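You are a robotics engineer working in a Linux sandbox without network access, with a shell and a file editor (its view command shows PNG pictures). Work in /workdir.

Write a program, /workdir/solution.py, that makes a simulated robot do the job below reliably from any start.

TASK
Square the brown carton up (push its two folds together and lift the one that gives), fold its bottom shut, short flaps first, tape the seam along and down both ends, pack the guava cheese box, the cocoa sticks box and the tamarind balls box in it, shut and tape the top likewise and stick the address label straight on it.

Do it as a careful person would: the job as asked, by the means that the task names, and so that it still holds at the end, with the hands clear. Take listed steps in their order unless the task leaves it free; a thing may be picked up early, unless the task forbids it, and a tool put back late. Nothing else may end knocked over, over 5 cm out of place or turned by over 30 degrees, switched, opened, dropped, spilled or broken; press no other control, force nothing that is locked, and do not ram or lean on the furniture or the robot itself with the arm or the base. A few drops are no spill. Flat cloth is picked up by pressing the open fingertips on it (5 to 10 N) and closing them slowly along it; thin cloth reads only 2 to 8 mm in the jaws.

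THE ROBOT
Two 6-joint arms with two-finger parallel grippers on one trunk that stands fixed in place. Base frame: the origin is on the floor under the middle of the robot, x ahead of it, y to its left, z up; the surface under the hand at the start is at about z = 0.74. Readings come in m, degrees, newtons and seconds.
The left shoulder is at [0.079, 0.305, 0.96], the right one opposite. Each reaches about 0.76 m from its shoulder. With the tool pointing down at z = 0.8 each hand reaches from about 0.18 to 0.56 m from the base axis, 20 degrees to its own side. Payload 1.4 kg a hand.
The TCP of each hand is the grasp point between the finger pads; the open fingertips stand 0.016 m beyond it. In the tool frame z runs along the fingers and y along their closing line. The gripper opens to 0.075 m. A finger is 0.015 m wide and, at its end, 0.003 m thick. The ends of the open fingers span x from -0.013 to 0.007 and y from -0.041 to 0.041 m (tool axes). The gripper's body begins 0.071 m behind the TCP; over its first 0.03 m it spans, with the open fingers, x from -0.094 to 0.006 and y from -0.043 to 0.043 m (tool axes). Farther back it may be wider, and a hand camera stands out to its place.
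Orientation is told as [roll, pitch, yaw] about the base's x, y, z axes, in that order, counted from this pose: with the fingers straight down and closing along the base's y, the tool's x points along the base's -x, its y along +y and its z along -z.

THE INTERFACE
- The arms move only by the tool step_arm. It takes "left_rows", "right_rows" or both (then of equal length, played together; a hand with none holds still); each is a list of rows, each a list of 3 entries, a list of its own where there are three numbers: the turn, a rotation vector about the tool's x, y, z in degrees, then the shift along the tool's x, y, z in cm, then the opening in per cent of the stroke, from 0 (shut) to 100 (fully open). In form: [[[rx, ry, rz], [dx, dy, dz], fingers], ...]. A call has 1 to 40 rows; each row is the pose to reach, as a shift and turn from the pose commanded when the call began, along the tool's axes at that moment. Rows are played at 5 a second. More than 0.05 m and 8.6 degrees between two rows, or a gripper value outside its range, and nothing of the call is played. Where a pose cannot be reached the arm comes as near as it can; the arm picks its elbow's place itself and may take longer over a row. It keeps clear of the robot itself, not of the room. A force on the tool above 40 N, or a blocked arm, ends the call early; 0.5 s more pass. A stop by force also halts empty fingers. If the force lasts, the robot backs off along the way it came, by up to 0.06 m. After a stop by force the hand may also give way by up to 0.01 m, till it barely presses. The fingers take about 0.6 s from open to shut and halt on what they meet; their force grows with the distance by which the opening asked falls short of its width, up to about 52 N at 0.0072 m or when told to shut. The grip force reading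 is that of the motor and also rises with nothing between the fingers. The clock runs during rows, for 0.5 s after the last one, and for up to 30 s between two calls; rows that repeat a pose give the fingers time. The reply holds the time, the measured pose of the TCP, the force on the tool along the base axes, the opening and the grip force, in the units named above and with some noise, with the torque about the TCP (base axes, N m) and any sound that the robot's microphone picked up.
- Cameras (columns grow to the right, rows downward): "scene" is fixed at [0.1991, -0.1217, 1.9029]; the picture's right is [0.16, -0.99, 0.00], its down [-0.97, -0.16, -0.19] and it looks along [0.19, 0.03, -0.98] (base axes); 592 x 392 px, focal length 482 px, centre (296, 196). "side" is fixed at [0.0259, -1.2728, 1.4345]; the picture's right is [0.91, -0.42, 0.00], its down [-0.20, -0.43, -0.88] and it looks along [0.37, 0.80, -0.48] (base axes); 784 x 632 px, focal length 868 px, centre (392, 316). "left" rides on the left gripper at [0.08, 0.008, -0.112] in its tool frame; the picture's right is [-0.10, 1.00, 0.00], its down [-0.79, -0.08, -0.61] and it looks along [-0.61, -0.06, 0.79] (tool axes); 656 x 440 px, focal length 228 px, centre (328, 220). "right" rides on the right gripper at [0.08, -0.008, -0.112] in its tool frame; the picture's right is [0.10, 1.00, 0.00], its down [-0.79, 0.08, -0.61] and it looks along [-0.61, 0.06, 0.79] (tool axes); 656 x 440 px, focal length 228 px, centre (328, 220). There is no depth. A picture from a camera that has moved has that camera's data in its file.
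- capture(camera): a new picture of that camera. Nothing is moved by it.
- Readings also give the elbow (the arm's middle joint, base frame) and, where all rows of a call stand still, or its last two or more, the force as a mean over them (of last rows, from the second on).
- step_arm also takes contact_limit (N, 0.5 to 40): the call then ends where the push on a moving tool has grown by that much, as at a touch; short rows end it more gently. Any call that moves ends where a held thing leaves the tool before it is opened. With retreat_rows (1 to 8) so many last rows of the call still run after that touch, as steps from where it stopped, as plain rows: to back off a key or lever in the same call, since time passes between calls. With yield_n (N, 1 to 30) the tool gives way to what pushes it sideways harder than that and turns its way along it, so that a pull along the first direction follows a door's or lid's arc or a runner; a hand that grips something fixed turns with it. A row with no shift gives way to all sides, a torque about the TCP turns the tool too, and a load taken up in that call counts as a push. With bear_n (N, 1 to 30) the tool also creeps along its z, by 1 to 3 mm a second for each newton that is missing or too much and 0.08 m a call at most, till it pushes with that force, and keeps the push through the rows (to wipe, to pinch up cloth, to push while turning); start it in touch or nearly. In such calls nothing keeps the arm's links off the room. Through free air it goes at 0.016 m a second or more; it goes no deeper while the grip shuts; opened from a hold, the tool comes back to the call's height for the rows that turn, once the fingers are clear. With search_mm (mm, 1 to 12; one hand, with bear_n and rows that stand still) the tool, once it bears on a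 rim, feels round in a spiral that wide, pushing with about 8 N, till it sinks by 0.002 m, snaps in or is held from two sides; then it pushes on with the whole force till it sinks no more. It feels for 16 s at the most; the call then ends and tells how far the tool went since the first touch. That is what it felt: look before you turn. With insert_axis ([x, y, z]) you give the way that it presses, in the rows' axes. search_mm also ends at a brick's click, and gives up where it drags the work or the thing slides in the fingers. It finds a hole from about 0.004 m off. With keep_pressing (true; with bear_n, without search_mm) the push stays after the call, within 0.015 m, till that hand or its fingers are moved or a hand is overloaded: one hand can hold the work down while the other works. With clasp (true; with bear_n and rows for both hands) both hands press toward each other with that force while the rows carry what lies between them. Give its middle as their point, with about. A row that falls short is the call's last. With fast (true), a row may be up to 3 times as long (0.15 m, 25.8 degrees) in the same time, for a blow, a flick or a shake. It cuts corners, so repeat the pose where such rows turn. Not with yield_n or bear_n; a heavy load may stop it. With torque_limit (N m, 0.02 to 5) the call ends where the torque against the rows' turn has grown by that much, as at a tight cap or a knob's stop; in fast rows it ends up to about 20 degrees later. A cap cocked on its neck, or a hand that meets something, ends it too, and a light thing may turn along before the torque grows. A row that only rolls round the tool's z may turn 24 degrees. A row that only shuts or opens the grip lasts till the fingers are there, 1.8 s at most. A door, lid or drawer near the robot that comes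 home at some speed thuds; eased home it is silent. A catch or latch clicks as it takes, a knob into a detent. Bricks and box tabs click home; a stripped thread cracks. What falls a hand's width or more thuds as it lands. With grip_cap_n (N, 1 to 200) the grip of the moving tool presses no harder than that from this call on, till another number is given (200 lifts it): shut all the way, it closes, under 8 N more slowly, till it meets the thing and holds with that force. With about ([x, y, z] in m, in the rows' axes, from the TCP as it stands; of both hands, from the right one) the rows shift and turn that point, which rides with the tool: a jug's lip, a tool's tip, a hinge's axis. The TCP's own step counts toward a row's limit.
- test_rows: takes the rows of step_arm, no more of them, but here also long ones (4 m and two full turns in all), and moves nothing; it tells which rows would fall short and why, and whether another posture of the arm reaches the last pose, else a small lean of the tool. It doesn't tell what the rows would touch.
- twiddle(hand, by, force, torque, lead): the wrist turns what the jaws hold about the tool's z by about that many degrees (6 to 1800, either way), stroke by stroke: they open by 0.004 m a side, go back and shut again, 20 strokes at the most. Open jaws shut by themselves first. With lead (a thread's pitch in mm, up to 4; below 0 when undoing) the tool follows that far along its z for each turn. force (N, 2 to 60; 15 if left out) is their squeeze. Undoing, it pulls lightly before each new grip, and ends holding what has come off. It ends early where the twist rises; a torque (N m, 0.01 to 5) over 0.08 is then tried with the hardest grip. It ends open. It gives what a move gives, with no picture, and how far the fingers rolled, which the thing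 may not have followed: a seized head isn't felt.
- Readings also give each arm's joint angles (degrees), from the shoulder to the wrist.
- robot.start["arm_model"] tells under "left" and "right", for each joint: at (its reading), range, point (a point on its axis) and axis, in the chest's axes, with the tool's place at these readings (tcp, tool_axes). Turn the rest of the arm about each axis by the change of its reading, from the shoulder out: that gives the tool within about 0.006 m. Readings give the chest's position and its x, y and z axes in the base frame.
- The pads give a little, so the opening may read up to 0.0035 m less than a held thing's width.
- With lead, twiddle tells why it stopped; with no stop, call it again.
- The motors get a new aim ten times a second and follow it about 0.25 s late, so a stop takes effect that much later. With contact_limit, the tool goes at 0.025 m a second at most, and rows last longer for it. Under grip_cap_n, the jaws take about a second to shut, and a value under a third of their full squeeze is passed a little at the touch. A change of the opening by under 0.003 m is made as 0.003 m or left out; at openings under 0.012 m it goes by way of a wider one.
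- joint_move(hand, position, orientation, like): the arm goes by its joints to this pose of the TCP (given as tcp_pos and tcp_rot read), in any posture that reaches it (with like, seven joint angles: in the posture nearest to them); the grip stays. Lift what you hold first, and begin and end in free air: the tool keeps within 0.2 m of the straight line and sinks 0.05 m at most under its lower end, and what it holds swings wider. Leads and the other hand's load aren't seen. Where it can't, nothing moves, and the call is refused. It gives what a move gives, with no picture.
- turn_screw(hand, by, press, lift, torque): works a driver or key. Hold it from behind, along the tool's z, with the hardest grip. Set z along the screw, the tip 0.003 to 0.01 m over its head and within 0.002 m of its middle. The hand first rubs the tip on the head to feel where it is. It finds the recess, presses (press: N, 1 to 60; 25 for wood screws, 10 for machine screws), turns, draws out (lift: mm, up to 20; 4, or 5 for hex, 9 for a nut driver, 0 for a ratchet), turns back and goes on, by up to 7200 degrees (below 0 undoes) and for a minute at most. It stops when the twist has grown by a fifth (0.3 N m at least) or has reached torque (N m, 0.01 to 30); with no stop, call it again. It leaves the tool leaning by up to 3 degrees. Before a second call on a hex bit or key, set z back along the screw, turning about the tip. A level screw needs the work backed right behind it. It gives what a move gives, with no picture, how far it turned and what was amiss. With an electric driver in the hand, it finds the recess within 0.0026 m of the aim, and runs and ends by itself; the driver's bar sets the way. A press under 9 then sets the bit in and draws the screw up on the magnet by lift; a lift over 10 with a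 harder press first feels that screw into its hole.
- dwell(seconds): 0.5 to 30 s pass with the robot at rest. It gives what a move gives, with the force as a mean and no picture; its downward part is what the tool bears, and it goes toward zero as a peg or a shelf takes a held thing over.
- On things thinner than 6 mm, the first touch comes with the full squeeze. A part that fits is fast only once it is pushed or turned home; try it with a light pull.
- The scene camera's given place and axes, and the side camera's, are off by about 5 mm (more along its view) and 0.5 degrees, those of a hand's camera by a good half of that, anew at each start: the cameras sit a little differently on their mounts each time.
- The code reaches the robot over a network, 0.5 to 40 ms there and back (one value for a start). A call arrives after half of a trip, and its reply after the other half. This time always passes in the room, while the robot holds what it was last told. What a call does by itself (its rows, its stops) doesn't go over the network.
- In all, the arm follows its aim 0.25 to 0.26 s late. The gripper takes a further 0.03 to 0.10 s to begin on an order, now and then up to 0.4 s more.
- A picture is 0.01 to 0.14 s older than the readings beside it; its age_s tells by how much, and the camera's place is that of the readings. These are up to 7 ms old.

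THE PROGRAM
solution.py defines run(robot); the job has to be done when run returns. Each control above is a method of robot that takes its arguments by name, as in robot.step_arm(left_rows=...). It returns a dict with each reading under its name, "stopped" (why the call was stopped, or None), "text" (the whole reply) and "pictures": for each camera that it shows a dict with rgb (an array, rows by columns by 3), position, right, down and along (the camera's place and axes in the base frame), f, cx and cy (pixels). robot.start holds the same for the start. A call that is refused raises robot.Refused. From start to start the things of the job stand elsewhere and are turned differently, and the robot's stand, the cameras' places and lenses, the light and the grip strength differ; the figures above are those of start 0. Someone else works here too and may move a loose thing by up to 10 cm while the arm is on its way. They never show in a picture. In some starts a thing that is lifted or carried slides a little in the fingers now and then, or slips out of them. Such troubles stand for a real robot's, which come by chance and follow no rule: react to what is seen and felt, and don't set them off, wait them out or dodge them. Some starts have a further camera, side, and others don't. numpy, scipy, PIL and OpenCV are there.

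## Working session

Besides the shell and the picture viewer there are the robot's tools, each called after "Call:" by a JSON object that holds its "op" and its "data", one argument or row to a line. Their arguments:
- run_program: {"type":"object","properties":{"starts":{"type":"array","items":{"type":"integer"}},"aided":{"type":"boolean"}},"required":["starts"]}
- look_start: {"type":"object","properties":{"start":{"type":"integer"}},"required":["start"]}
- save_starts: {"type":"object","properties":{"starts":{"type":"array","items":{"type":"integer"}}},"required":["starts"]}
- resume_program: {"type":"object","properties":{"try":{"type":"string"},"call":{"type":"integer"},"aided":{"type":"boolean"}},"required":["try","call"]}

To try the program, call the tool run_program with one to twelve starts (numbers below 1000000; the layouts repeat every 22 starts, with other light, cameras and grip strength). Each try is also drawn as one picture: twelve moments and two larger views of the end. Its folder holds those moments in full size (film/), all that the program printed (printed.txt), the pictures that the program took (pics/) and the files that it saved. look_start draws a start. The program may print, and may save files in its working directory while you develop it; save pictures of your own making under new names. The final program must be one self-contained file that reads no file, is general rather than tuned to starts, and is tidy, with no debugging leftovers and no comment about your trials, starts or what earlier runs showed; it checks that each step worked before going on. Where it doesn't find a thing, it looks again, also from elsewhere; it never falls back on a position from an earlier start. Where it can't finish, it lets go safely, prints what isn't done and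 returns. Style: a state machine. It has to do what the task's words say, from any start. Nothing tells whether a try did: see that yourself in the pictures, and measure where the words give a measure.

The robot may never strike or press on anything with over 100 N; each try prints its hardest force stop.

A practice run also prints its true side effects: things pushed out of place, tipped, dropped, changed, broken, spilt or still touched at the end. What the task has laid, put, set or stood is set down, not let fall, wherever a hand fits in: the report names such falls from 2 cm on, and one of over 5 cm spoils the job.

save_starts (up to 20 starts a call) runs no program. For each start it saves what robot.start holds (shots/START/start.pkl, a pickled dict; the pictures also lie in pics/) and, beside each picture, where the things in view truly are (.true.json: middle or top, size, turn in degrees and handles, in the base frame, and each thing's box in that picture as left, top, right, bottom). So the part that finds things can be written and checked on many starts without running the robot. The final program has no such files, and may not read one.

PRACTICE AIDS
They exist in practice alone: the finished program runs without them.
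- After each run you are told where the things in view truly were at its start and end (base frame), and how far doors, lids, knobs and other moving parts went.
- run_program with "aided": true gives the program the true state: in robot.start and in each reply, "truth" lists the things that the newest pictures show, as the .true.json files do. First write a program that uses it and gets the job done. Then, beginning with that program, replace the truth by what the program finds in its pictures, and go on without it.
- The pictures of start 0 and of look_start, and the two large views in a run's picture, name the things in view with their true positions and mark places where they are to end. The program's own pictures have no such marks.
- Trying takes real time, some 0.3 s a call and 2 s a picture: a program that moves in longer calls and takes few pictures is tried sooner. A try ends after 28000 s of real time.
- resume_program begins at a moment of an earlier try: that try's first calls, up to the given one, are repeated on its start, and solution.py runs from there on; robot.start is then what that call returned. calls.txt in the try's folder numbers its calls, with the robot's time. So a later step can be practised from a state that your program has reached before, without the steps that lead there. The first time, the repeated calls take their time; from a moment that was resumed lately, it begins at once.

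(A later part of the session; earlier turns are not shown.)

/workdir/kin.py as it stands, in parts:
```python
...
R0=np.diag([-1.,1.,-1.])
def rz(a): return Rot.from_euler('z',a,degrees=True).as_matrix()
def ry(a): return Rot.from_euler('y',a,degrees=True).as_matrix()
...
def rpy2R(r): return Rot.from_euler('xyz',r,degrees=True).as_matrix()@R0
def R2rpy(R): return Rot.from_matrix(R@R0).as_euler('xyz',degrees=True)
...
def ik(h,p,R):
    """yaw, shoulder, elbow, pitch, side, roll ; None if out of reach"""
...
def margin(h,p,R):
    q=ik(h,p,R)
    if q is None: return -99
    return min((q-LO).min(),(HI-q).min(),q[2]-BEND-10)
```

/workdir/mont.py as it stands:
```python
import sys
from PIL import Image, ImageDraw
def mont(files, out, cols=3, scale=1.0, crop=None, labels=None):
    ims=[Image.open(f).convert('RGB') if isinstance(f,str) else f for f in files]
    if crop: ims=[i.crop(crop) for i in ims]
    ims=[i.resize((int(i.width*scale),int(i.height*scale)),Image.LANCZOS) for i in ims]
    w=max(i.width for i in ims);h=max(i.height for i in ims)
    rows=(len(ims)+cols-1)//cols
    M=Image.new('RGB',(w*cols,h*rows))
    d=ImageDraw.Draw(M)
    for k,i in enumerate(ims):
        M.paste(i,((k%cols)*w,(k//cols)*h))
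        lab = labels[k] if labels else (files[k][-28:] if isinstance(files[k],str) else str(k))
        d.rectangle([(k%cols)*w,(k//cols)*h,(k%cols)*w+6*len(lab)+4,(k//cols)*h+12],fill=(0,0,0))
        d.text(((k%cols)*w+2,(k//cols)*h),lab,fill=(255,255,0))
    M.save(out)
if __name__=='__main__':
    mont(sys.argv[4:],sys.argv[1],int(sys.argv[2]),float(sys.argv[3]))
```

Call:
{"op": "run_program", "data": {
  "starts": [0],
  "aided": true
}}

```text
start 0: the program ran to its end; ended at 10 s after 7 calls; force stops 0; side effects: none; picture: runs/003_start0/film.png
truly, at the start (base frame, m): brown carton middle [0.417, -0.239, 0.742], turned -63.0 degrees; guava cheese box middle [0.467, -0.025, 0.756], turned -93.0 degrees; brown carton inside top [0.377, -0.259, 0.813], turned -63.0 degrees; cocoa sticks box middle [0.634, -0.162, 0.758], turned -8.0 degrees; tamarind balls box middle [0.324, -0.055, 0.759], turned 12.0 degrees; address label middle [0.603, 0.012, 0.815], turned -104.0 degrees; brown carton left bottom flap middle [0.327, -0.245, 0.748], turned to 0.0 degrees (shut 90.0, open 0.0); brown carton front bottom flap middle [0.34, -0.278, 0.742], turned to 0.0 degrees (shut 90.0, open 0.0); brown carton left wall middle [0.401, -0.207, 0.748], turned to 2.0 degrees (shut 90.0, open 0.0); brown carton back bottom flap middle [0.405, -0.403, 0.751], turned to 0.0 degrees (shut 90.0, open 0.0); brown carton right bottom flap middle [0.424, -0.432, 0.744], turned to -0.0 degrees (shut 90.0, open 0.0); brown carton back wall middle [0.481, -0.363, 0.751], turned to 178.0 degrees (shut 90.0, open 0.0); brown carton left top flap middle [0.474, -0.17, 0.748], turned to 0.0 degrees (shut 90.0, open 0.0); brown carton front top flap middle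 [0.493, -0.199, 0.742], turned to 0.0 degrees (shut 90.0, open 0.0); brown carton back top flap middle [0.558, -0.323, 0.751], turned to 0.0 degrees (shut 90.0, open 0.0); brown carton right top flap middle [0.571, -0.356, 0.744], turned to -0.0 degrees (shut 90.0, open 0.0)
truly, at the end (base frame, m): brown carton middle [0.417, -0.239, 0.742], turned -63.0 degrees; guava cheese box middle [0.467, -0.025, 0.756], turned -93.0 degrees; brown carton inside top [0.377, -0.259, 0.813], turned -63.0 degrees; cocoa sticks box middle [0.634, -0.162, 0.758], turned -8.0 degrees; tamarind balls box middle [0.324, -0.055, 0.759], turned 12.0 degrees; address label middle [0.603, 0.012, 0.815], turned -104.0 degrees; brown carton back bottom flap middle [0.405, -0.403, 0.751], turned to 0.0 degrees (shut 90.0, open 0.0); brown carton right bottom flap middle [0.424, -0.432, 0.744], turned to -0.0 degrees (shut 90.0, open 0.0); red tape gun middle [0.486, -0.578, 0.769], turned 32.0 degrees; brown carton back wall middle [0.481, -0.363, 0.751], turned to 178.0 degrees (shut 90.0, open 0.0); brown carton front bottom flap middle [0.34, -0.278, 0.742], turned to 0.0 degrees (shut 90.0, open 0.0); brown carton left bottom flap middle [0.327, -0.245, 0.748], turned to 0.0 degrees (shut 90.0, open 0.0); brown carton right top flap middle [0.571, -0.356, 0.744], turned to -0.0 degrees (shut 90.0, open 0.0); brown carton left wall middle [0.401, -0.207, 0.748], turned to 2.0 degrees (shut 90.0, open 0.0); brown carton back top flap middle [0.558, -0.323, 0.751], turned to 0.0 degrees (shut 90.0, open 0.0); brown carton front top flap middle [0.493, -0.199, 0.742], turned to 0.0 degrees (shut 90.0, open 0.0)
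truly, parts that move: brown carton left bottom flap turns from 90 (shut) to 0 (open) degrees: 0 at the start, 0 to 0 on the way, 0 at the end; brown carton front bottom flap turns from 90 (shut) to 0 (open) degrees: 0 at the start, 0 to 0 on the way, 0 at the end; brown carton left wall turns from 90 (shut) to 0 (open) degrees: 2 at the start, 2 to 2 on the way, 2 at the end; brown carton back bottom flap turns from 90 (shut) to 0 (open) degrees: 0 at the start, 0 to 0 on the way, 0 at the end; brown carton right bottom flap turns from 90 (shut) to 0 (open) degrees: -0 at the start, -0 to -0 on the way, -0 at the end; brown carton back wall turns from 90 (shut) to 0 (open) degrees: 178 at the start, 178 to 178 on the way, 178 at the end; brown carton left top flap turns from 90 (shut) to 0 (open) degrees: 0 at the start, 0 to 0 on the way, 0 at the end; brown carton front top flap turns from 90 (shut) to 0 (open) degrees: 0 at the start, 0 to 0 on the way, 0 at the end
 bottom flap', 'brown carton right bottom flap', 'brown carton back wall', 'brown carton front bottom flap', 'brown carton left bottom flap', 'brown carton left wall', 'red tape gun', 'brown carton back top flap', 'brown carton right top flap', 'brown carton front top flap']
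time: 5.9
left_tcp_pos: [0.3035, 0.3824, 0.9521]
left_tcp_rot: [0.3, 0.5, 0.2]
left_contact_force: [-0.7, 0.7, 0.2]
left_torque: [-0.02, 0.0, 0.04]
left_opening: 0.0749
left_grasp_force: 0.1
left_joint angles: [-15.8, 6.6, 0.0, 104.0, 69.7, 90.5, -15.5]
left_elbow: [0.1079, 0.314, 1.222]
right_tcp_pos: [0.2613, -0.2974, 1.009]
right_tcp_rot: [0.2, -0.2, 0.6]
right_contact_force: [3.8, -0.1, 2.3]
right_torque: [0.03, -0.06, 0.03]
right_opening: 0.0749
right_grasp_force: 0.0
right_joint angles: [0.6, -5.7, 0.0, 103.4, 82.1, 89.8, 0.0]
right_elbow: [0.054, -0.3001, 1.223]
right joints allow a turn about the tool's z of: [120.0, -130.0]
chest position: [0.0001, -0.0001, 0.96]
chest axes: [[1.0, 0.0, 0.0], [0.0, 1.0, 0.0], [0.0, 0.0, 1.0]]
0.8529319763183594 time: 7.1
left_tcp_pos: [0.3035, 0.3822, 0.9521]
left_tcp_rot: [0.3, 0.5, 0.2]
left_contact_force: [0.1, -0.6, 0.4]
left_torque: [0.01, 0.01, -0.01]
left_opening: 0.0749
left_grasp_force: 0.0
left_joint angles: [-15.7, 6.6, 0.0, 104.0, 69.7, 90.5, -15.5]
left_elbow: [0.1079, 0.314, 1.222]
right_tcp_pos: [0.2993, -0.4998, 0.9506]
right_tcp_rot: [-0.3, -0.2, -40.3]
right_contact_force: [-4.0, 3.9, -1.1]
right_torque: [-0.06, 0.05, -0.05]
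right_opening: 0.0749
right_grasp_force: 0.0
right_joint angles: [-39.8, 18.4, 0.0, 89.8, 71.6, 90.3, 0.5]
right_elbow: [0.1388, -0.3659, 1.2099]
chest position: [0.0001, -0.0001, 0.96]
chest axes: [[1.0, -0.0001, 0.0], [0.0001, 1.0, 0.0], [0.0, 0.0, 1.0]]
time: 9.6
left_tcp_pos: [0.3035, 0.3823, 0.9521]
left_tcp_rot: [0.3, 0.4, 0.2]
left_contact_force: [-1.4, -1.4, 0.2]
left_mean force: [-0.3, 0.13, -0.26]
left_torque: [0.0, 0.01, -0.01]
left_opening: 0.0749
left_grasp_force: 0.0
left_joint angles: [-15.7, 6.6, 0.0, 104.0, 69.7, 90.5, -15.5]
left_elbow: [0.1079, 0.314, 1.222]
right_tcp_pos: [0.2992, -0.5001, 0.9506]
right_tcp_rot: [-0.3, -0.2, -40.4]
right_contact_force: [-3.5, 2.0, -1.8]
right_mean force: [-3.33, 2.8, -1.35]
right_torque: [-0.05, 0.05, 0.0]
right_opening: 0.0749
right_grasp_force: 0.2
right_joint angles: [-39.9, 18.4, 0.0, 89.8, 71.6, 90.3, 0.5]
right_elbow: [0.1388, -0.3659, 1.2099]
chest position: [0.0001, -0.0001, 0.96]
chest axes: [[1.0, 0.0, 0.0], [0.0, 1.0, 0.0], [0.0, 0.0, 1.0]]
```

```bash
cd /workdir; ls -R runs/003_start0 | head -40; cat runs/003_start0/calls.txt | cut -c1-300; grep -v '^left_\|^chest' runs/003_start0/printed.txt | cut -c1-900 | head -60
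```

```text
runs/003_start0:
calls.txt
film
film.png
pics
printed.txt
solution.py

runs/003_start0/film:
00_0s.png
01_0s.png
02_0s.png
03_6s.png
04_6s.png
05_6s.png
06_6s.png
07_6s.png
08_6s.png
09_10s.png
10_10s.png
11_10s.png

runs/003_start0/pics:
000_left.json
000_left.png
000_right.json
000_right.png
000_scene.json
000_scene.png
000_side.json
000_side.png
004_right.json
004_right.png
1 2.7 s step_arm
2 3.4 s step_arm
3 3.4 s test_rows
4 3.4 s capture
5 5.9 s step_arm
6 7.1 s joint_move
7 9.6 s dwell
No module named 'kin'
['brown carton', 'guava cheese box', 'brown carton inside', 'cocoa sticks box', 'tamarind balls box', 'address label', 'brown carton left bottom flap', 'brown carton front bottom flap', 'brown carton left wall', 'brown carton back bottom flap', 'brown carton right bottom flap', 'brown carton back wall', 'brown carton left top flap', 'brown carton front top flap', 'brown carton back top flap', 'brown carton right top flap']
1.4939117431640625 time: 2.7
right_tcp_pos: [0.3587, -0.3967, 0.9594]
right_tcp_rot: [-0.1, 0.2, 0.0]
right_contact_force: [-7.1, 2.9, -2.7]
right_torque: [-0.05, 0.03, -0.04]
right_opening: 0.0749
right_grasp_force: 0.0
right_joint angles: [-15.7, 18.8, 0.0, 87.4, 74.1, 90.1, -15.7]
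right_elbow: [0.1611, -0.328, 1.2101]
right joints allow a turn about the tool's z of: [140.0, -100.0]
[{'name': 'brown carton', 'centre': [0.417, -0.239, 0.742], 'size': [0.21, 0.101, 0.004], 'yaw': -63.0, 'tilt': 0, 'foot_top_z': [0.74, 0.743]}, {'name': 'guava cheese box', 'centre': [0.467, -0.025, 0.756], 'size': [0.095, 0.048, 0.032], 'yaw': -93.0, 'tilt': 0, 'foot_top_z': [0.74, 0.772]}, {'name': 'brown carton inside', 'top': [0.377, -0.259, 0.813], 'size': [0.198, 0.128], 'yaw': -63.0}, {'name': 'cocoa sticks box', 'centre': [0.634, -0.162, 0.758], 'size': [0.11, 0.044, 0.036], 'yaw': -8.0, 'tilt': 0, 'foot_top_z': [0.74, 0.776]}, {'name': 'tamarind balls box', 'centre': [0.324, -0.055, 0.759], 'size': [0.075, 0.05, 0.038], 'yaw': 12.0, 'tilt': 0, 'foot_top_z': [0.74, 0.778]}, {'name': 'address label', 'centre': [0.603, 0.012, 0.815], 'size': [0.06, 0.09, 0.0], 'yaw': -104.0, 'tilt': 0, 'foot_top_z': [0.814, 0.816]}, {'name': 'brown carton back bottom flap', 'centre': [0.405, -0.40
0.4192376136779785 time: 3.4
right_tcp_pos: [0.359, -0.3969, 0.9594]
right_tcp_rot: [-0.1, 0.2, 0.0]
right_contact_force: [-3.6, 2.2, -2.0]
right_mean force: [-4.67, 2.04, -1.53]
right_torque: [-0.06, 0.05, -0.08]
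right_opening: 0.0749
right_grasp_force: 0.1
right_joint angles: [-15.7, 18.8, 0.0, 87.3, 74.1, 90.1, -15.7]
right_elbow: [0.1611, -0.328, 1.2101]
right joints allow a turn about the tool's z of: [140.0, -100.0]
{'stopped': None, 'text': 'right hand would fall short: row 2, 3, 4, 5 (row 2: joint 4 at its end (1 is at the shoulder); short by 0.1 m and 0.0 degrees; no clear posture reaches the last pose from here)', 'right hand would fall short': 'row 2, 3, 4, 5 (row 2: joint 4 at its end (1 is at the shoulder); short by 0.1 m and 0.0 degrees; no clear posture reaches the last pose from here)', 'truth': [{'name': 'brown carton', 'centre': [0.417, -0.239, 0.742], 'size': [0.21, 0.101, 0.004], 'yaw': -63.0, 'tilt': 0, 'foot_top_z': [0.74, 0.743]}, {'name': 'guava cheese box', 'centre': [0.467, -0.025, 0.756], 'size': [0.095, 0.048, 0.032], 'yaw': -93.0, 'tilt': 0, 'foot_top_z': [0.74, 0.772]}, {'name': 'brown carton inside', 'top': [0.377, -0.259, 0.813], 'size': [0.198, 0.128], 'yaw': -63.0}, {'name': 'cocoa sticks box', 'centre': [0.634, -0.162, 0.758], 'size': [0.11, 0.044, 0.036], 'yaw': -8.0, '
0.5317175388336182 taken ['stopped', 'text', 'taken', 'truth', 'pictures'] ['right']
['brown carton', 'guava cheese box', 'brown carton inside', 'cocoa sticks box', 'tamarind balls box', 'address label', 'brown carton back bottom flap', 'brown carton right bottom flap', 'brown carton back wall', 'brown carton front bottom flap', 'brown carton left bottom flap', 'brown carton left wall', 'red tape gun', 'brown carton back top flap', 'brown carton right top flap', 'brown carton front top flap']
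time: 5.9
right_tcp_pos: [0.2613, -0.2974, 1.009]
right_tcp_rot: [0.2, -0.2, 0.6]
right_contact_force: [3.8, -0.1, 2.3]
right_torque: [0.03, -0.06, 0.03]
right_opening: 0.0749
right_grasp_force: 0.0
right_joint angles: [0.6, -5.7, 0.0, 103.4, 82.1, 89.8, 0.0]
right_elbow: [0.054, -0.3001, 1.223]
right joints allow a turn about the tool's z of: [120.0, -130.0]
0.8529319763183594 time: 7.1
right_tcp_pos: [0.2993, -0.4998, 0.9506]
right_tcp_rot: [-0.3, -0.2, -40.3]
right_contact_force: [-4.0, 3.9, -1.1]
right_torque: [-0.06, 0.05, -0.05]
right_opening: 0.0749
right_grasp_force: 0.0
right_joint angles: [-39.8, 18.4, 0.0, 89.8, 71.6, 90.3, 0.5]
right_elbow: [0.1388, -0.3659, 1.2099]
time: 9.6
right_tcp_pos: [0.2992, -0.5001, 0.9506]
right_tcp_rot: [-0.3, -0.2, -40.4]
right_contact_force: [-3.5, 2.0, -1.8]
right_mean force: [-3.33, 2.8, -1.35]
right_torque: [-0.05, 0.05, 0.0]
right_opening: 0.0749
right_grasp_force: 0.2
right_joint angles: [-39.9, 18.4, 0.0, 89.8, 71.6, 90.3, 0.5]
right_elbow: [0.1388, -0.3659, 1.2099]
```

```bash
cd /workdir; cat > rig.py <<'EOF'
import numpy as np, pickle, time, os
from kin import *
from PIL import Image
class Pose:
    def __init__(s,p,R): s.p=np.array(p,float); s.R=np.array(R,float)
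    def __matmul__(s,o):
        if isinstance(o,Pose): return Pose(s.p+s.R@o.p,s.R@o.R)
        return np.asarray(o,float)@s.R.T+s.p
    def inv(s): return Pose(-s.R.T@s.p,s.R.T)
    def moved(s,d): return Pose(s.p+np.asarray(d,float),s.R)
    def along(s,d): return Pose(s.p+s.R@np.asarray(d,float),s.R)
    def __repr__(s): return f'{s.p.round(4).tolist()} {R2rpy(s.R).round(1).tolist()}'
def angle(A,B): return np.degrees(Rot.from_matrix(A.T@B).magnitude())
def blend(a,b,t):
    return Pose(a.p+(b.p-a.p)*t,a.R@Rot.from_rotvec(Rot.from_matrix(a.R.T@b.R).as_rotvec()*t).as_matrix())
def log(*a):
    with open('log.txt','a') as f: print(*a,file=f)
HANDS=('left','right')
class Rig:
    def __init__(s,robot,resume=None):
        s.robot=robot; s.n=0; s.meas={};s.force={};s.open={};s.gf={};s.torque={};s.truth={};s.t=0
        s.read(robot.start)
        if resume:
            d=pickle.load(open(f'/workdir/runs/{resume[0]}/st/{resume[1]}.pkl','rb'))
            s.__dict__.update(d)
        else:
            s.cmd=dict(s.meas); s.grip={h:100 for h in HANDS}; s.mem={}
        os.makedirs('st',exist_ok=True); os.makedirs('im',exist_ok=True)
    def read(s,r):
        for h in HANDS:
            if h+'_tcp_pos' in r:
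                s.meas[h]=Pose(r[h+'_tcp_pos'],rpy2R(r[h+'_tcp_rot']))
                s.force[h]=np.array(r.get(h+'_mean force',r[h+'_contact_force']))
                s.open[h]=r[h+'_opening']; s.gf[h]=r[h+'_grasp_force']; s.torque[h]=r[h+'_torque']
        for t in r.get('truth',[]): s.truth[t['name'].replace('brown carton ','')]=t
        s.t=r.get('time',s.t)
    def call(s,name,**kw):
        r=getattr(s.robot,name)(**kw); s.n+=1; s.read(r); s.last=r
        extra=[l for l in r['text'].split('\n') if not l.startswith(('time','left_','right_','chest','taken')) and 'joints allow' not in l]
        if extra or r['stopped']: log('   !',s.n,r['stopped'],extra)
        return r
    def save(s):
        pickle.dump({k:v for k,v in s.__dict__.items() if k not in('robot','last')},open(f'st/{s.n}.pkl','wb'))
    def play(s,paths,**kw):
        n=max(len(v) for v in paths.values())
        for i in range(0,n,40):
            args={}
            for h,v in paths.items():
                c=s.cmd[h]; rows=[]
                for P,g in v[i:i+40]:
                    if margin(h,P.p,P.R)<0: log('   unreachable',h,P,ik(h,P.p,P.R)); 
                    rows.append([np.degrees(Rot.from_matrix(c.R.T@P.R).as_rotvec()).tolist(),(100*c.R.T@(P.p-c.p)).tolist(),float(g)])
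                args[h+'_rows']=rows
            r=s.call('step_arm',**args,**kw)
            for h,v in paths.items():
                s.cmd[h],s.grip[h]=v[i:i+40][-1]
                if r['stopped']: s.cmd[h]=s.meas[h]
            s.save()
            if r['stopped']: return r['stopped']
    def go(s,left=None,right=None,gl=None,gr=None,v=0.15,w=40,hold=0,**kw):
        way={h:(x if isinstance(x,list) else [x]) for h,x in (('left',left),('right',right)) if x is not None}
        g={'left':gl,'right':gr}
        k=max([len(x) for x in way.values()] or [1])
        for h in HANDS:
            if g[h] is not None and h not in way: way[h]=[s.cmd[h]]
        for h in way: way[h]=way[h]+[way[h][-1]]*(k-len(way[h]))
        dur=[]
        for i in range(k):
            d=1e-6
            for h in way:
                a=way[h][i-1] if i else s.cmd[h]; b=way[h][i]
                d=max(d,np.linalg.norm(b.p-a.p)/v*5,angle(a.R,b.R)/w*5)
            dur.append(d)
        T=np.r_[0,np.cumsum(dur)]; n=int(np.ceil(T[-1]))
        paths={h:[] for h in way}
        for t in np.arange(1,n+1)/n*T[-1]:
            i=min(np.searchsorted(T,t)-1,k-1); f=min(1,(t-T[i])/dur[i])
            for h in way:
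                a=way[h][i-1] if i else s.cmd[h]
                paths[h].append((blend(a,way[h][i],f),s.grip[h] if g[h] is None else g[h]))
        for h in paths: paths[h]+=[paths[h][-1]]*hold
        return s.play(paths,**kw)
    def jmove(s,h,P):
        r=s.call('joint_move',hand=h,position=P.p.tolist(),orientation=R2rpy(P.R).tolist())
        s.cmd[h]=s.meas[h] if r['stopped'] else P
        s.save()
    def wait(s,t): s.call('dwell',seconds=t); s.save()
    def snap(s,cam,tag=''):
        r=s.call('capture',camera=cam); p=r['pictures'][cam]
        Image.fromarray(p['rgb']).save(f'im/{s.n:03d}_{cam}{tag}.png')
        pickle.dump(dict(p,meas=dict(s.meas),open=dict(s.open),truth=dict(s.truth)),open(f'im/{s.n:03d}_{cam}{tag}.pkl','wb'))
        s.save()
        return p
    def rep(s,tag='',hands=HANDS):
        for h in hands:
            log(f'[{s.n}] {tag} {h[0]}',s.meas[h],'err',((s.meas[h].p-s.cmd[h].p)*1000).round(1).tolist(),round(angle(s.meas[h].R,s.cmd[h].R),1),'F',s.force[h].round(1).tolist(),'o',s.open[h],s.gf[h])
    def box(s,tag=''):
        t=s.truth; c=t.get('brown carton',{})
        g=lambda n:t.get(n,{}).get('now')
        log(f'[{s.n}] t={s.t} {tag} box',c.get('centre'),c.get('yaw'),c.get('tilt'),'wall',g('left wall'),'bot LRFB',[g(x+' bottom flap') for x in('left','right','front','back')],'top',[g(x+' top flap') for x in('left','right','front','back')])
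EOF
cat > solution.py <<'EOF'
import sys
sys.path.insert(0,'/workdir')
def run(robot):
    import exp
    exp.run(robot)
EOF
cat > exp.py <<'EOF'
from rig import *
def run(robot):
    g=Rig(robot)
    # start 11: side camera at (0.18,-1.03,1.10)
    cam=np.array([0.1787,-1.0326,1.1021])
    p=np.array([0.36,-0.53,0.90]); a=np.degrees(np.arctan2(*(p-cam)[1::-1]))
    for yaw in (a-90,a-180+0,a-45):
        g.go(right=Pose(p,rz(yaw)@R0)); g.rep('',['right']); g.snap('side'); g.snap('right')
    g.go(right=Pose([0.50,-0.50,0.83],ry(20)@R0)); g.rep('',['right']); g.snap('right')
    g.go(right=Pose([0.53,-0.50,0.83],ry(-10)@R0)); g.rep('',['right']); g.snap('right')
    g.go(right=Pose([0.50,-0.53,0.83],rz(-90)@R0)); g.rep('',['right']); g.snap('right')
    g.go(right=Pose(p,rz(a-180)@R0),gr=0); g.rep('',['right']); g.snap('side');g.snap('right')
    g.go(right=Pose(p,rz(a-90)@R0),gr=0); g.rep('',['right']); g.snap('side')
EOF
```

```text
(no output)
```

Call:
{"op": "run_program", "data": {
  "starts": [11],
  "aided": true
}}

```text
start 11: the program ran to its end; ended at 22 s after 20 calls; force stops 0; side effects: none; picture: runs/004_start11/film.png
truly, at the start (base frame, m): guava cheese box middle [0.288, 0.057, 0.756], turned 58.0 degrees; brown carton inside top [0.359, -0.213, 0.813], turned -76.0 degrees; cocoa sticks box middle [0.369, -0.049, 0.758], turned 0.0 degrees; tamarind balls box middle [0.476, 0.006, 0.759], turned -87.0 degrees; address label middle [0.559, 0.033, 0.815], turned -96.0 degrees; brown carton back bottom flap middle [0.352, -0.359, 0.751], turned to 0.0 degrees (shut 90.0, open 0.0); brown carton front bottom flap middle [0.319, -0.223, 0.742], turned to 0.0 degrees (shut 90.0, open 0.0); brown carton back wall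 middle [0.436, -0.338, 0.751], turned to 178.0 degrees (shut 90.0, open 0.0); brown carton right bottom flap middle [0.364, -0.392, 0.744], turned to -0.0 degrees (shut 90.0, open 0.0); brown carton left bottom flap middle [0.314, -0.188, 0.748], turned to 0.0 degrees (shut 90.0, open 0.0); brown carton left wall middle [0.394, -0.168, 0.748], turned to 2.0 degrees (shut 90.0, open 0.0); brown carton back top flap middle [0.52, -0.317, 0.751], turned to 0.0 degrees (shut 90.0, open 0.0); brown carton front top flap middle [0.486, -0.182, 0.742], turned to 0.0 degrees (shut 90.0, open 0.0); brown carton right top flap middle [0.524, -0.352, 0.744], turned to -0.0 degrees (shut 90.0, open 0.0); brown carton left top flap middle [0.474, -0.148, 0.748], turned to 0.0 degrees (shut 90.0, open 0.0); red tape gun middle [0.406, -0.531, 0.769], turned 8.0 degrees
truly, at the end (base frame, m): guava cheese box middle [0.288, 0.057, 0.756], turned 58.0 degrees; brown carton inside top [0.359, -0.213, 0.813], turned -76.0 degrees; cocoa sticks box middle [0.369, -0.049, 0.758], turned 0.0 degrees; tamarind balls box middle [0.476, 0.006, 0.759], turned -87.0 degrees; address label middle [0.559, 0.033, 0.815], turned -96.0 degrees; red tape gun middle [0.406, -0.531, 0.769], turned 8.0 degrees; brown carton right bottom flap middle [0.364, -0.392, 0.744], turned to -0.0 degrees (shut 90.0, open 0.0); brown carton back bottom flap middle [0.352, -0.359, 0.751], turned to 0.0 degrees (shut 90.0, open 0.0); brown carton back wall middle [0.436, -0.338, 0.751], turned to 178.0 degrees (shut 90.0, open 0.0); brown carton right top flap middle [0.524, -0.352, 0.744], turned to -0.0 degrees (shut 90.0, open 0.0); brown carton back top flap middle [0.52, -0.317, 0.751], turned to 0.0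 degrees (shut 90.0, open 0.0); brown carton front bottom flap middle [0.319, -0.223, 0.742], turned to 0.0 degrees (shut 90.0, open 0.0); brown carton left bottom flap middle [0.314, -0.188, 0.748], turned to 0.0 degrees (shut 90.0, open 0.0); brown carton left wall middle [0.394, -0.168, 0.748], turned to 2.0 degrees (shut 90.0, open 0.0)
truly, parts that move: brown carton back bottom flap turns from 90 (shut) to 0 (open) degrees: 0 at the start, 0 to 0 on the way, 0 at the end; brown carton front bottom flap turns from 90 (shut) to 0 (open) degrees: 0 at the start, 0 to 0 on the way, 0 at the end; brown carton back wall turns from 90 (shut) to 0 (open) degrees: 178 at the start, 178 to 178 on the way, 178 at the end; brown carton right bottom flap turns from 90 (shut) to 0 (open) degrees: -0 at the start, -0 to -0 on the way, -0 at the end; brown carton left bottom flap turns from 90 (shut) to 0 (open) degrees: 0 at the start, 0 to 0 on the way, 0 at the end; brown carton left wall turns from 90 (shut) to 0 (open) degrees: 2 at the start, 2 to 2 on the way, 2 at the end; brown carton back top flap turns from 90 (shut) to 0 (open) degrees: 0 at the start, 0 to 0 on the way, 0 at the end; brown carton front top flap turns from 90 (shut) to 0 (open) degrees: 0 at the start, 0 to 0 on the way, 0 at the end
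```

```bash
cd /workdir; cat runs/004*/log.txt; ls runs/004*/im/*.png; python3 mont.py tmp/a.png 2 1 runs/004*/im/{002,005,017,020}_side.png;  python3 mont.py tmp/b.png 2 1.3 runs/004*/im/{011,013,015,018}_right.png
```

```text
[1]  r [0.36, -0.5285, 0.901] [-0.1, 0.1, -19.9] err [0.0, 1.5, 1.0] 0.2 F [-5.7, 5.3, -1.9] o 0.0749 0.0
[4]  r [0.3596, -0.5294, 0.8987] [-0.1, -0.1, -109.4] err [-0.4, 0.6, -1.3] 0.5 F [5.7, -5.1, -0.7] o 0.0749 0.2
[7]  r [0.3594, -0.5299, 0.8987] [0.0, 0.2, 24.9] err [-0.6, 0.1, -1.3] 0.3 F [5.1, -4.7, 0.5] o 0.0749 0.1
   unreachable right [0.4533, -0.51, 0.8533] [1.0, 13.4, 8.6] None
   unreachable right [0.4767, -0.505, 0.8417] [0.6, 16.7, 4.4] None
   unreachable right [0.5, -0.5, 0.83] [0.0, 20.0, 0.0] None
   ! 10 None ['right hand out of reach, approached as far as the arm can: row 4 (row 4: joint 4 at its end (1 is at the shoulder); short by 0.017 m and 3.0 degrees)']
[10]  r [0.4391, -0.5123, 0.8608] [1.1, 10.7, 11.5] err [-60.9, -12.3, 30.8] 14.6 F [-9.8, 4.7, -0.8] o 0.0749 0.1
   unreachable right [0.5075, -0.5, 0.83] [0.0, 12.5, 0.0] None
   unreachable right [0.515, -0.5, 0.83] [0.0, 5.0, 0.0] None
   unreachable right [0.5225, -0.5, 0.83] [-0.0, -2.5, 0.0] None
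[12]  r [0.4659, -0.5063, 0.8642] [1.2, -18.5, 10.5] err [-64.1, -6.3, 34.2] 13.8 F [6.8, -3.9, -0.2] o 0.0749 0.1
   unreachable right [0.515, -0.515, 0.83] [2.1, -5.0, -45.2] [-26.98533918  72.82332915  22.93874544  78.84269957   0.4183121
  18.12485273]
   unreachable right [0.5125, -0.5175, 0.83] [2.0, -4.1, -52.7] [-27.81184777  73.36434859  21.94003685  80.1520079    0.12043102
  24.77683033]
   unreachable right [0.51, -0.52, 0.83] [1.8, -3.2, -60.1] [-28.6431268   73.31044699  22.14675773  80.88424355  -0.08892204
  31.42681051]
   unreachable right [0.5075, -0.5225, 0.83] [1.5, -2.3, -67.6] [-29.47348818  72.68449345  23.51037405  81.05444892  -0.20700885
  38.07946896]
[14]  r [0.4445, -0.5425, 0.8607] [9.0, 0.8, -78.5] err [-55.5, -12.5, 30.7] 14.6 F [-5.9, 5.1, -0.9] o 0.0749 0.2
[16]  r [0.2977, -0.5721, 0.9069] [7.7, 3.8, -98.7] err [-62.3, -42.1, 6.9] 13.8 F [4.1, -5.9, 0.2] o 0.0 35.3
[19]  r [0.2968, -0.5709, 0.9069] [4.2, -8.0, -9.4] err [-63.2, -40.9, 6.9] 14.0 F [4.3, -4.9, 0.3] o 0.0 35.8
runs/004_start11/im/002_side.png
runs/004_start11/im/003_right.png
runs/004_start11/im/005_side.png
runs/004_start11/im/006_right.png
runs/004_start11/im/008_side.png
runs/004_start11/im/009_right.png
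runs/004_start11/im/011_right.png
runs/004_start11/im/013_right.png
runs/004_start11/im/015_right.png
runs/004_start11/im/017_side.png
runs/004_start11/im/018_right.png
runs/004_start11/im/020_side.png
```

View /workdir/tmp/a.png

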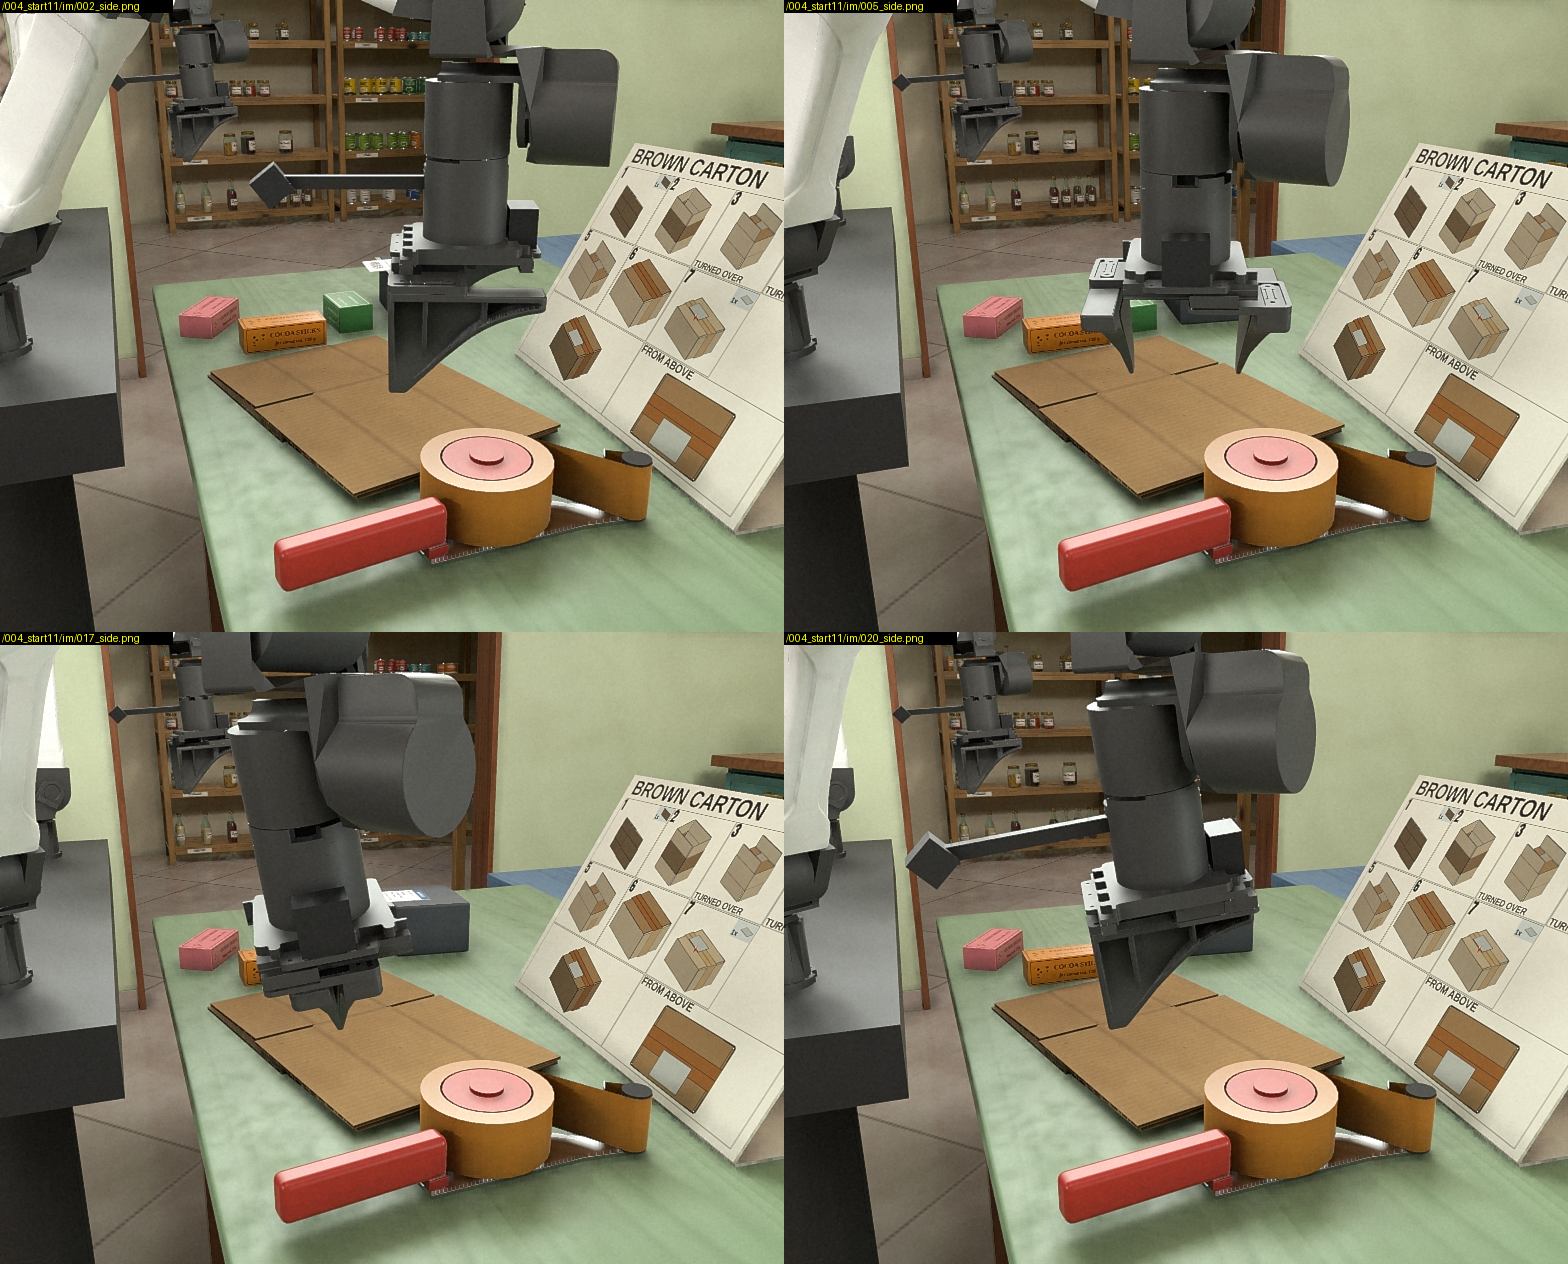

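View /workdir/tmp/b.png

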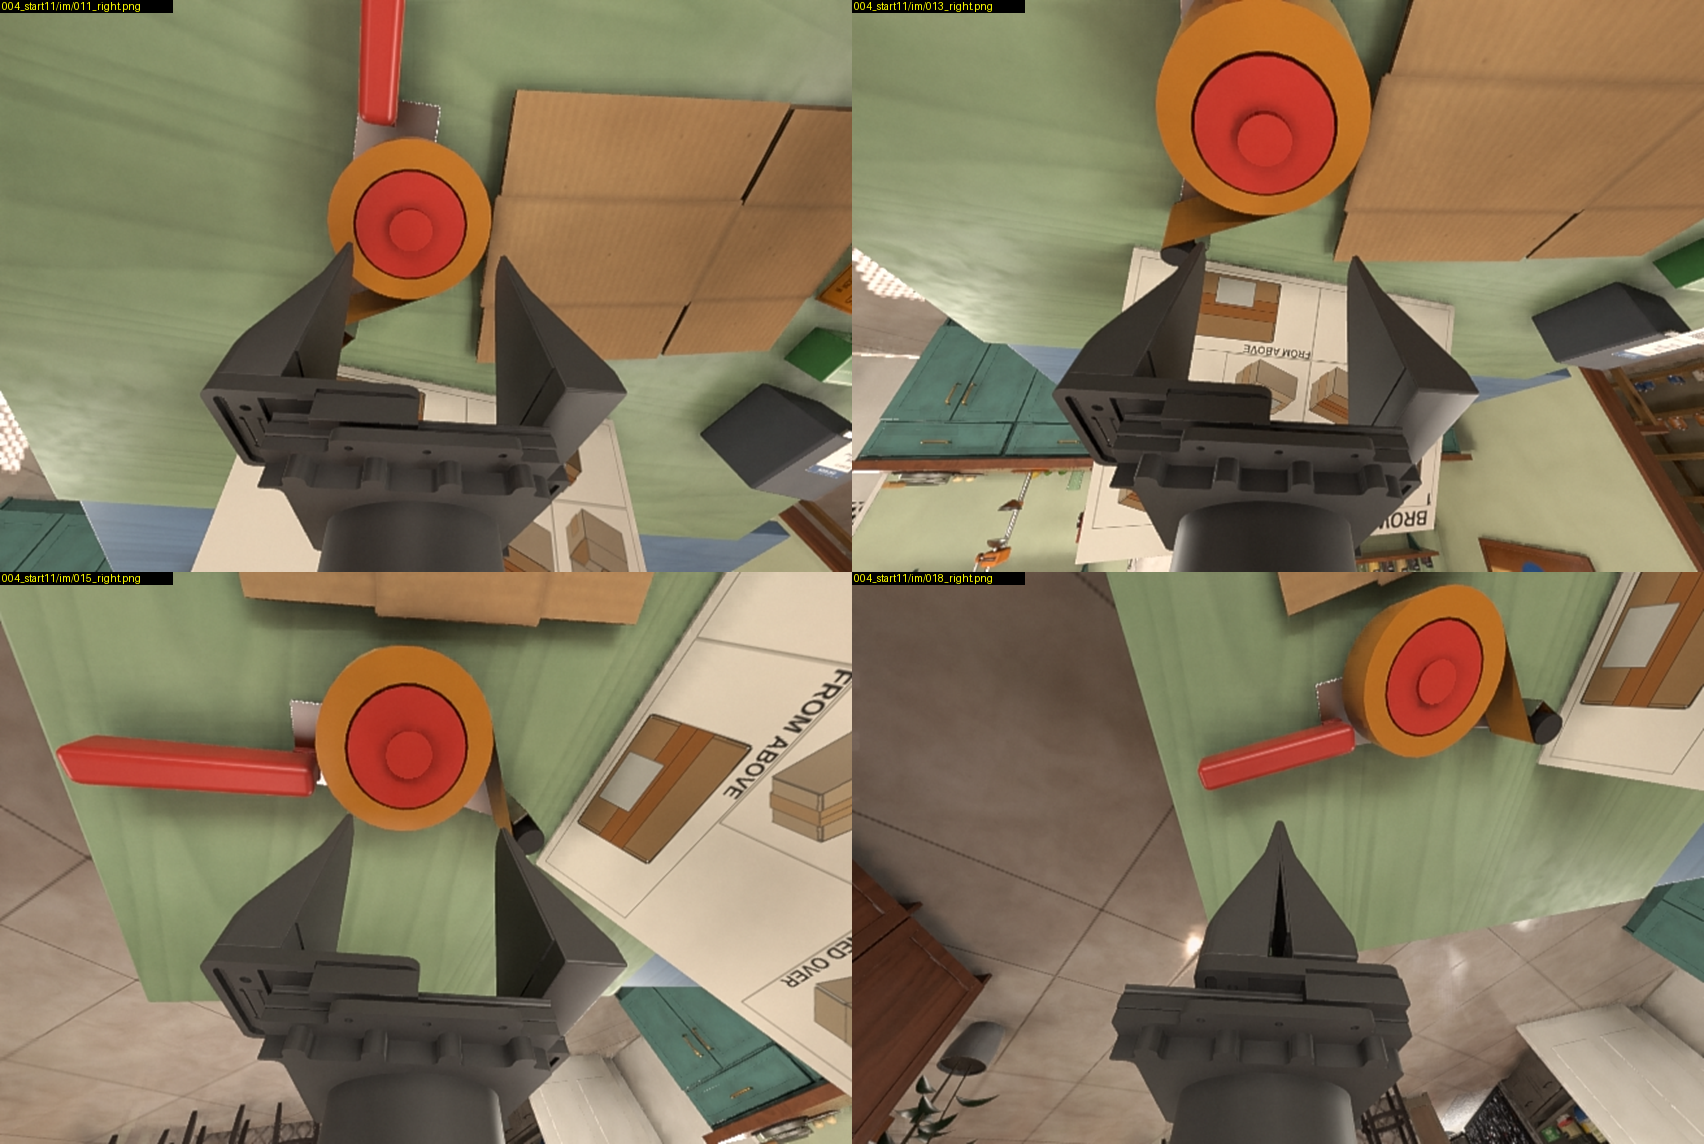

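```bash
cd /workdir; cat > vis.py <<'EOF'
import numpy as np, cv2, pickle
from rig import *
from mont import mont
def proj(c,P):
    d=np.asarray(P,float)-c['position']; z=d@c['along']
    return np.stack([c['cx']+c['f']*(d@c['right'])/z-0.5,c['cy']+c['f']*(d@c['down'])/z-0.5],-1)
def ray(c,uv):
    uv=np.asarray(uv,float)
    return c['along']+((uv[...,0:1]+0.5-c['cx'])*c['right']+(uv[...,1:2]+0.5-c['cy'])*c['down'])/c['f']
def onz(c,uv,z):
    d=ray(c,uv); return c['position']+d*((z-c['position'][2])/d[...,2:3])
def rect(c,o,ex,ey,xr,yr,res=0.0004,grid=0.02):
    xs=np.arange(xr[0],xr[1],res); ys=np.arange(yr[1],yr[0],-res)
    P=np.asarray(o)+xs[None,:,None]*np.asarray(ex)+ys[:,None,None]*np.asarray(ey)
    uv=proj(c,P).astype(np.float32)
    im=cv2.remap(c['rgb'],uv[...,0],uv[...,1],cv2.INTER_CUBIC)
    if grid:
        ov=im.copy()
        for x in np.arange(np.ceil(xr[0]/grid),xr[1]/grid)*grid:
            u=int(round((x-xr[0])/res)); cv2.line(ov,(u,0),(u,im.shape[0]),(0,255,255),1); cv2.putText(im,f'{x*100:.0f}',(u,24),0,0.45,(0,0,255),1)
        for y in np.arange(np.ceil(yr[0]/grid),yr[1]/grid)*grid:
            v=int(round((yr[1]-y)/res)); cv2.line(ov,(0,v),(im.shape[1],v),(0,255,255),1); cv2.putText(im,f'{y*100:.0f}',(0,v),0,0.45,(0,0,255),1)
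        im=cv2.addWeighted(im,0.7,ov,0.3,0)
    return Image.fromarray(im)
def ld(pat):
    import glob
    return pickle.load(open(sorted(glob.glob(pat))[-1],'rb'))
EOF
python3 - <<'EOF'
from vis import *
ims=[]
c=ld('runs/004*/im/002_side.pkl');P=c['meas']['right']
ims.append(rect(c,P.p,-P.R[:,0],-P.R[:,2],(-0.12,0.18),(-0.04,0.26),0.0005))
c=ld('runs/004*/im/005_side.pkl');P=c['meas']['right']
ims.append(rect(c,P.p-P.R[:,0]*0.02,P.R[:,1],-P.R[:,2],(-0.12,0.18),(-0.04,0.26),0.0005))
G=Pose([0.406,-0.531,0.794],rz(8))
for f in ['011_right','015_right','018_right','009_right']:
    ims.append(rect(ld(f'runs/004*/im/{f}.pkl'),G.p,G.R[:,0],G.R[:,1],(-0.17,0.17),(-0.09,0.09)))
d=ld('shots/11/start.pkl')['pictures']
ims.append(rect(d['side'],G.p,G.R[:,0],G.R[:,1],(-0.17,0.17),(-0.09,0.09)))
d=ld('shots/0/start.pkl')['pictures'];G=Pose([0.486,-0.578,0.794],rz(32))
ims.append(rect(d['scene'],G.p,G.R[:,0],G.R[:,1],(-0.17,0.17),(-0.09,0.09)))
mont(ims[:2],'tmp/a.png',2);mont(ims[2:],'tmp/b.png',2)
EOF
```

```text
(no output)
```

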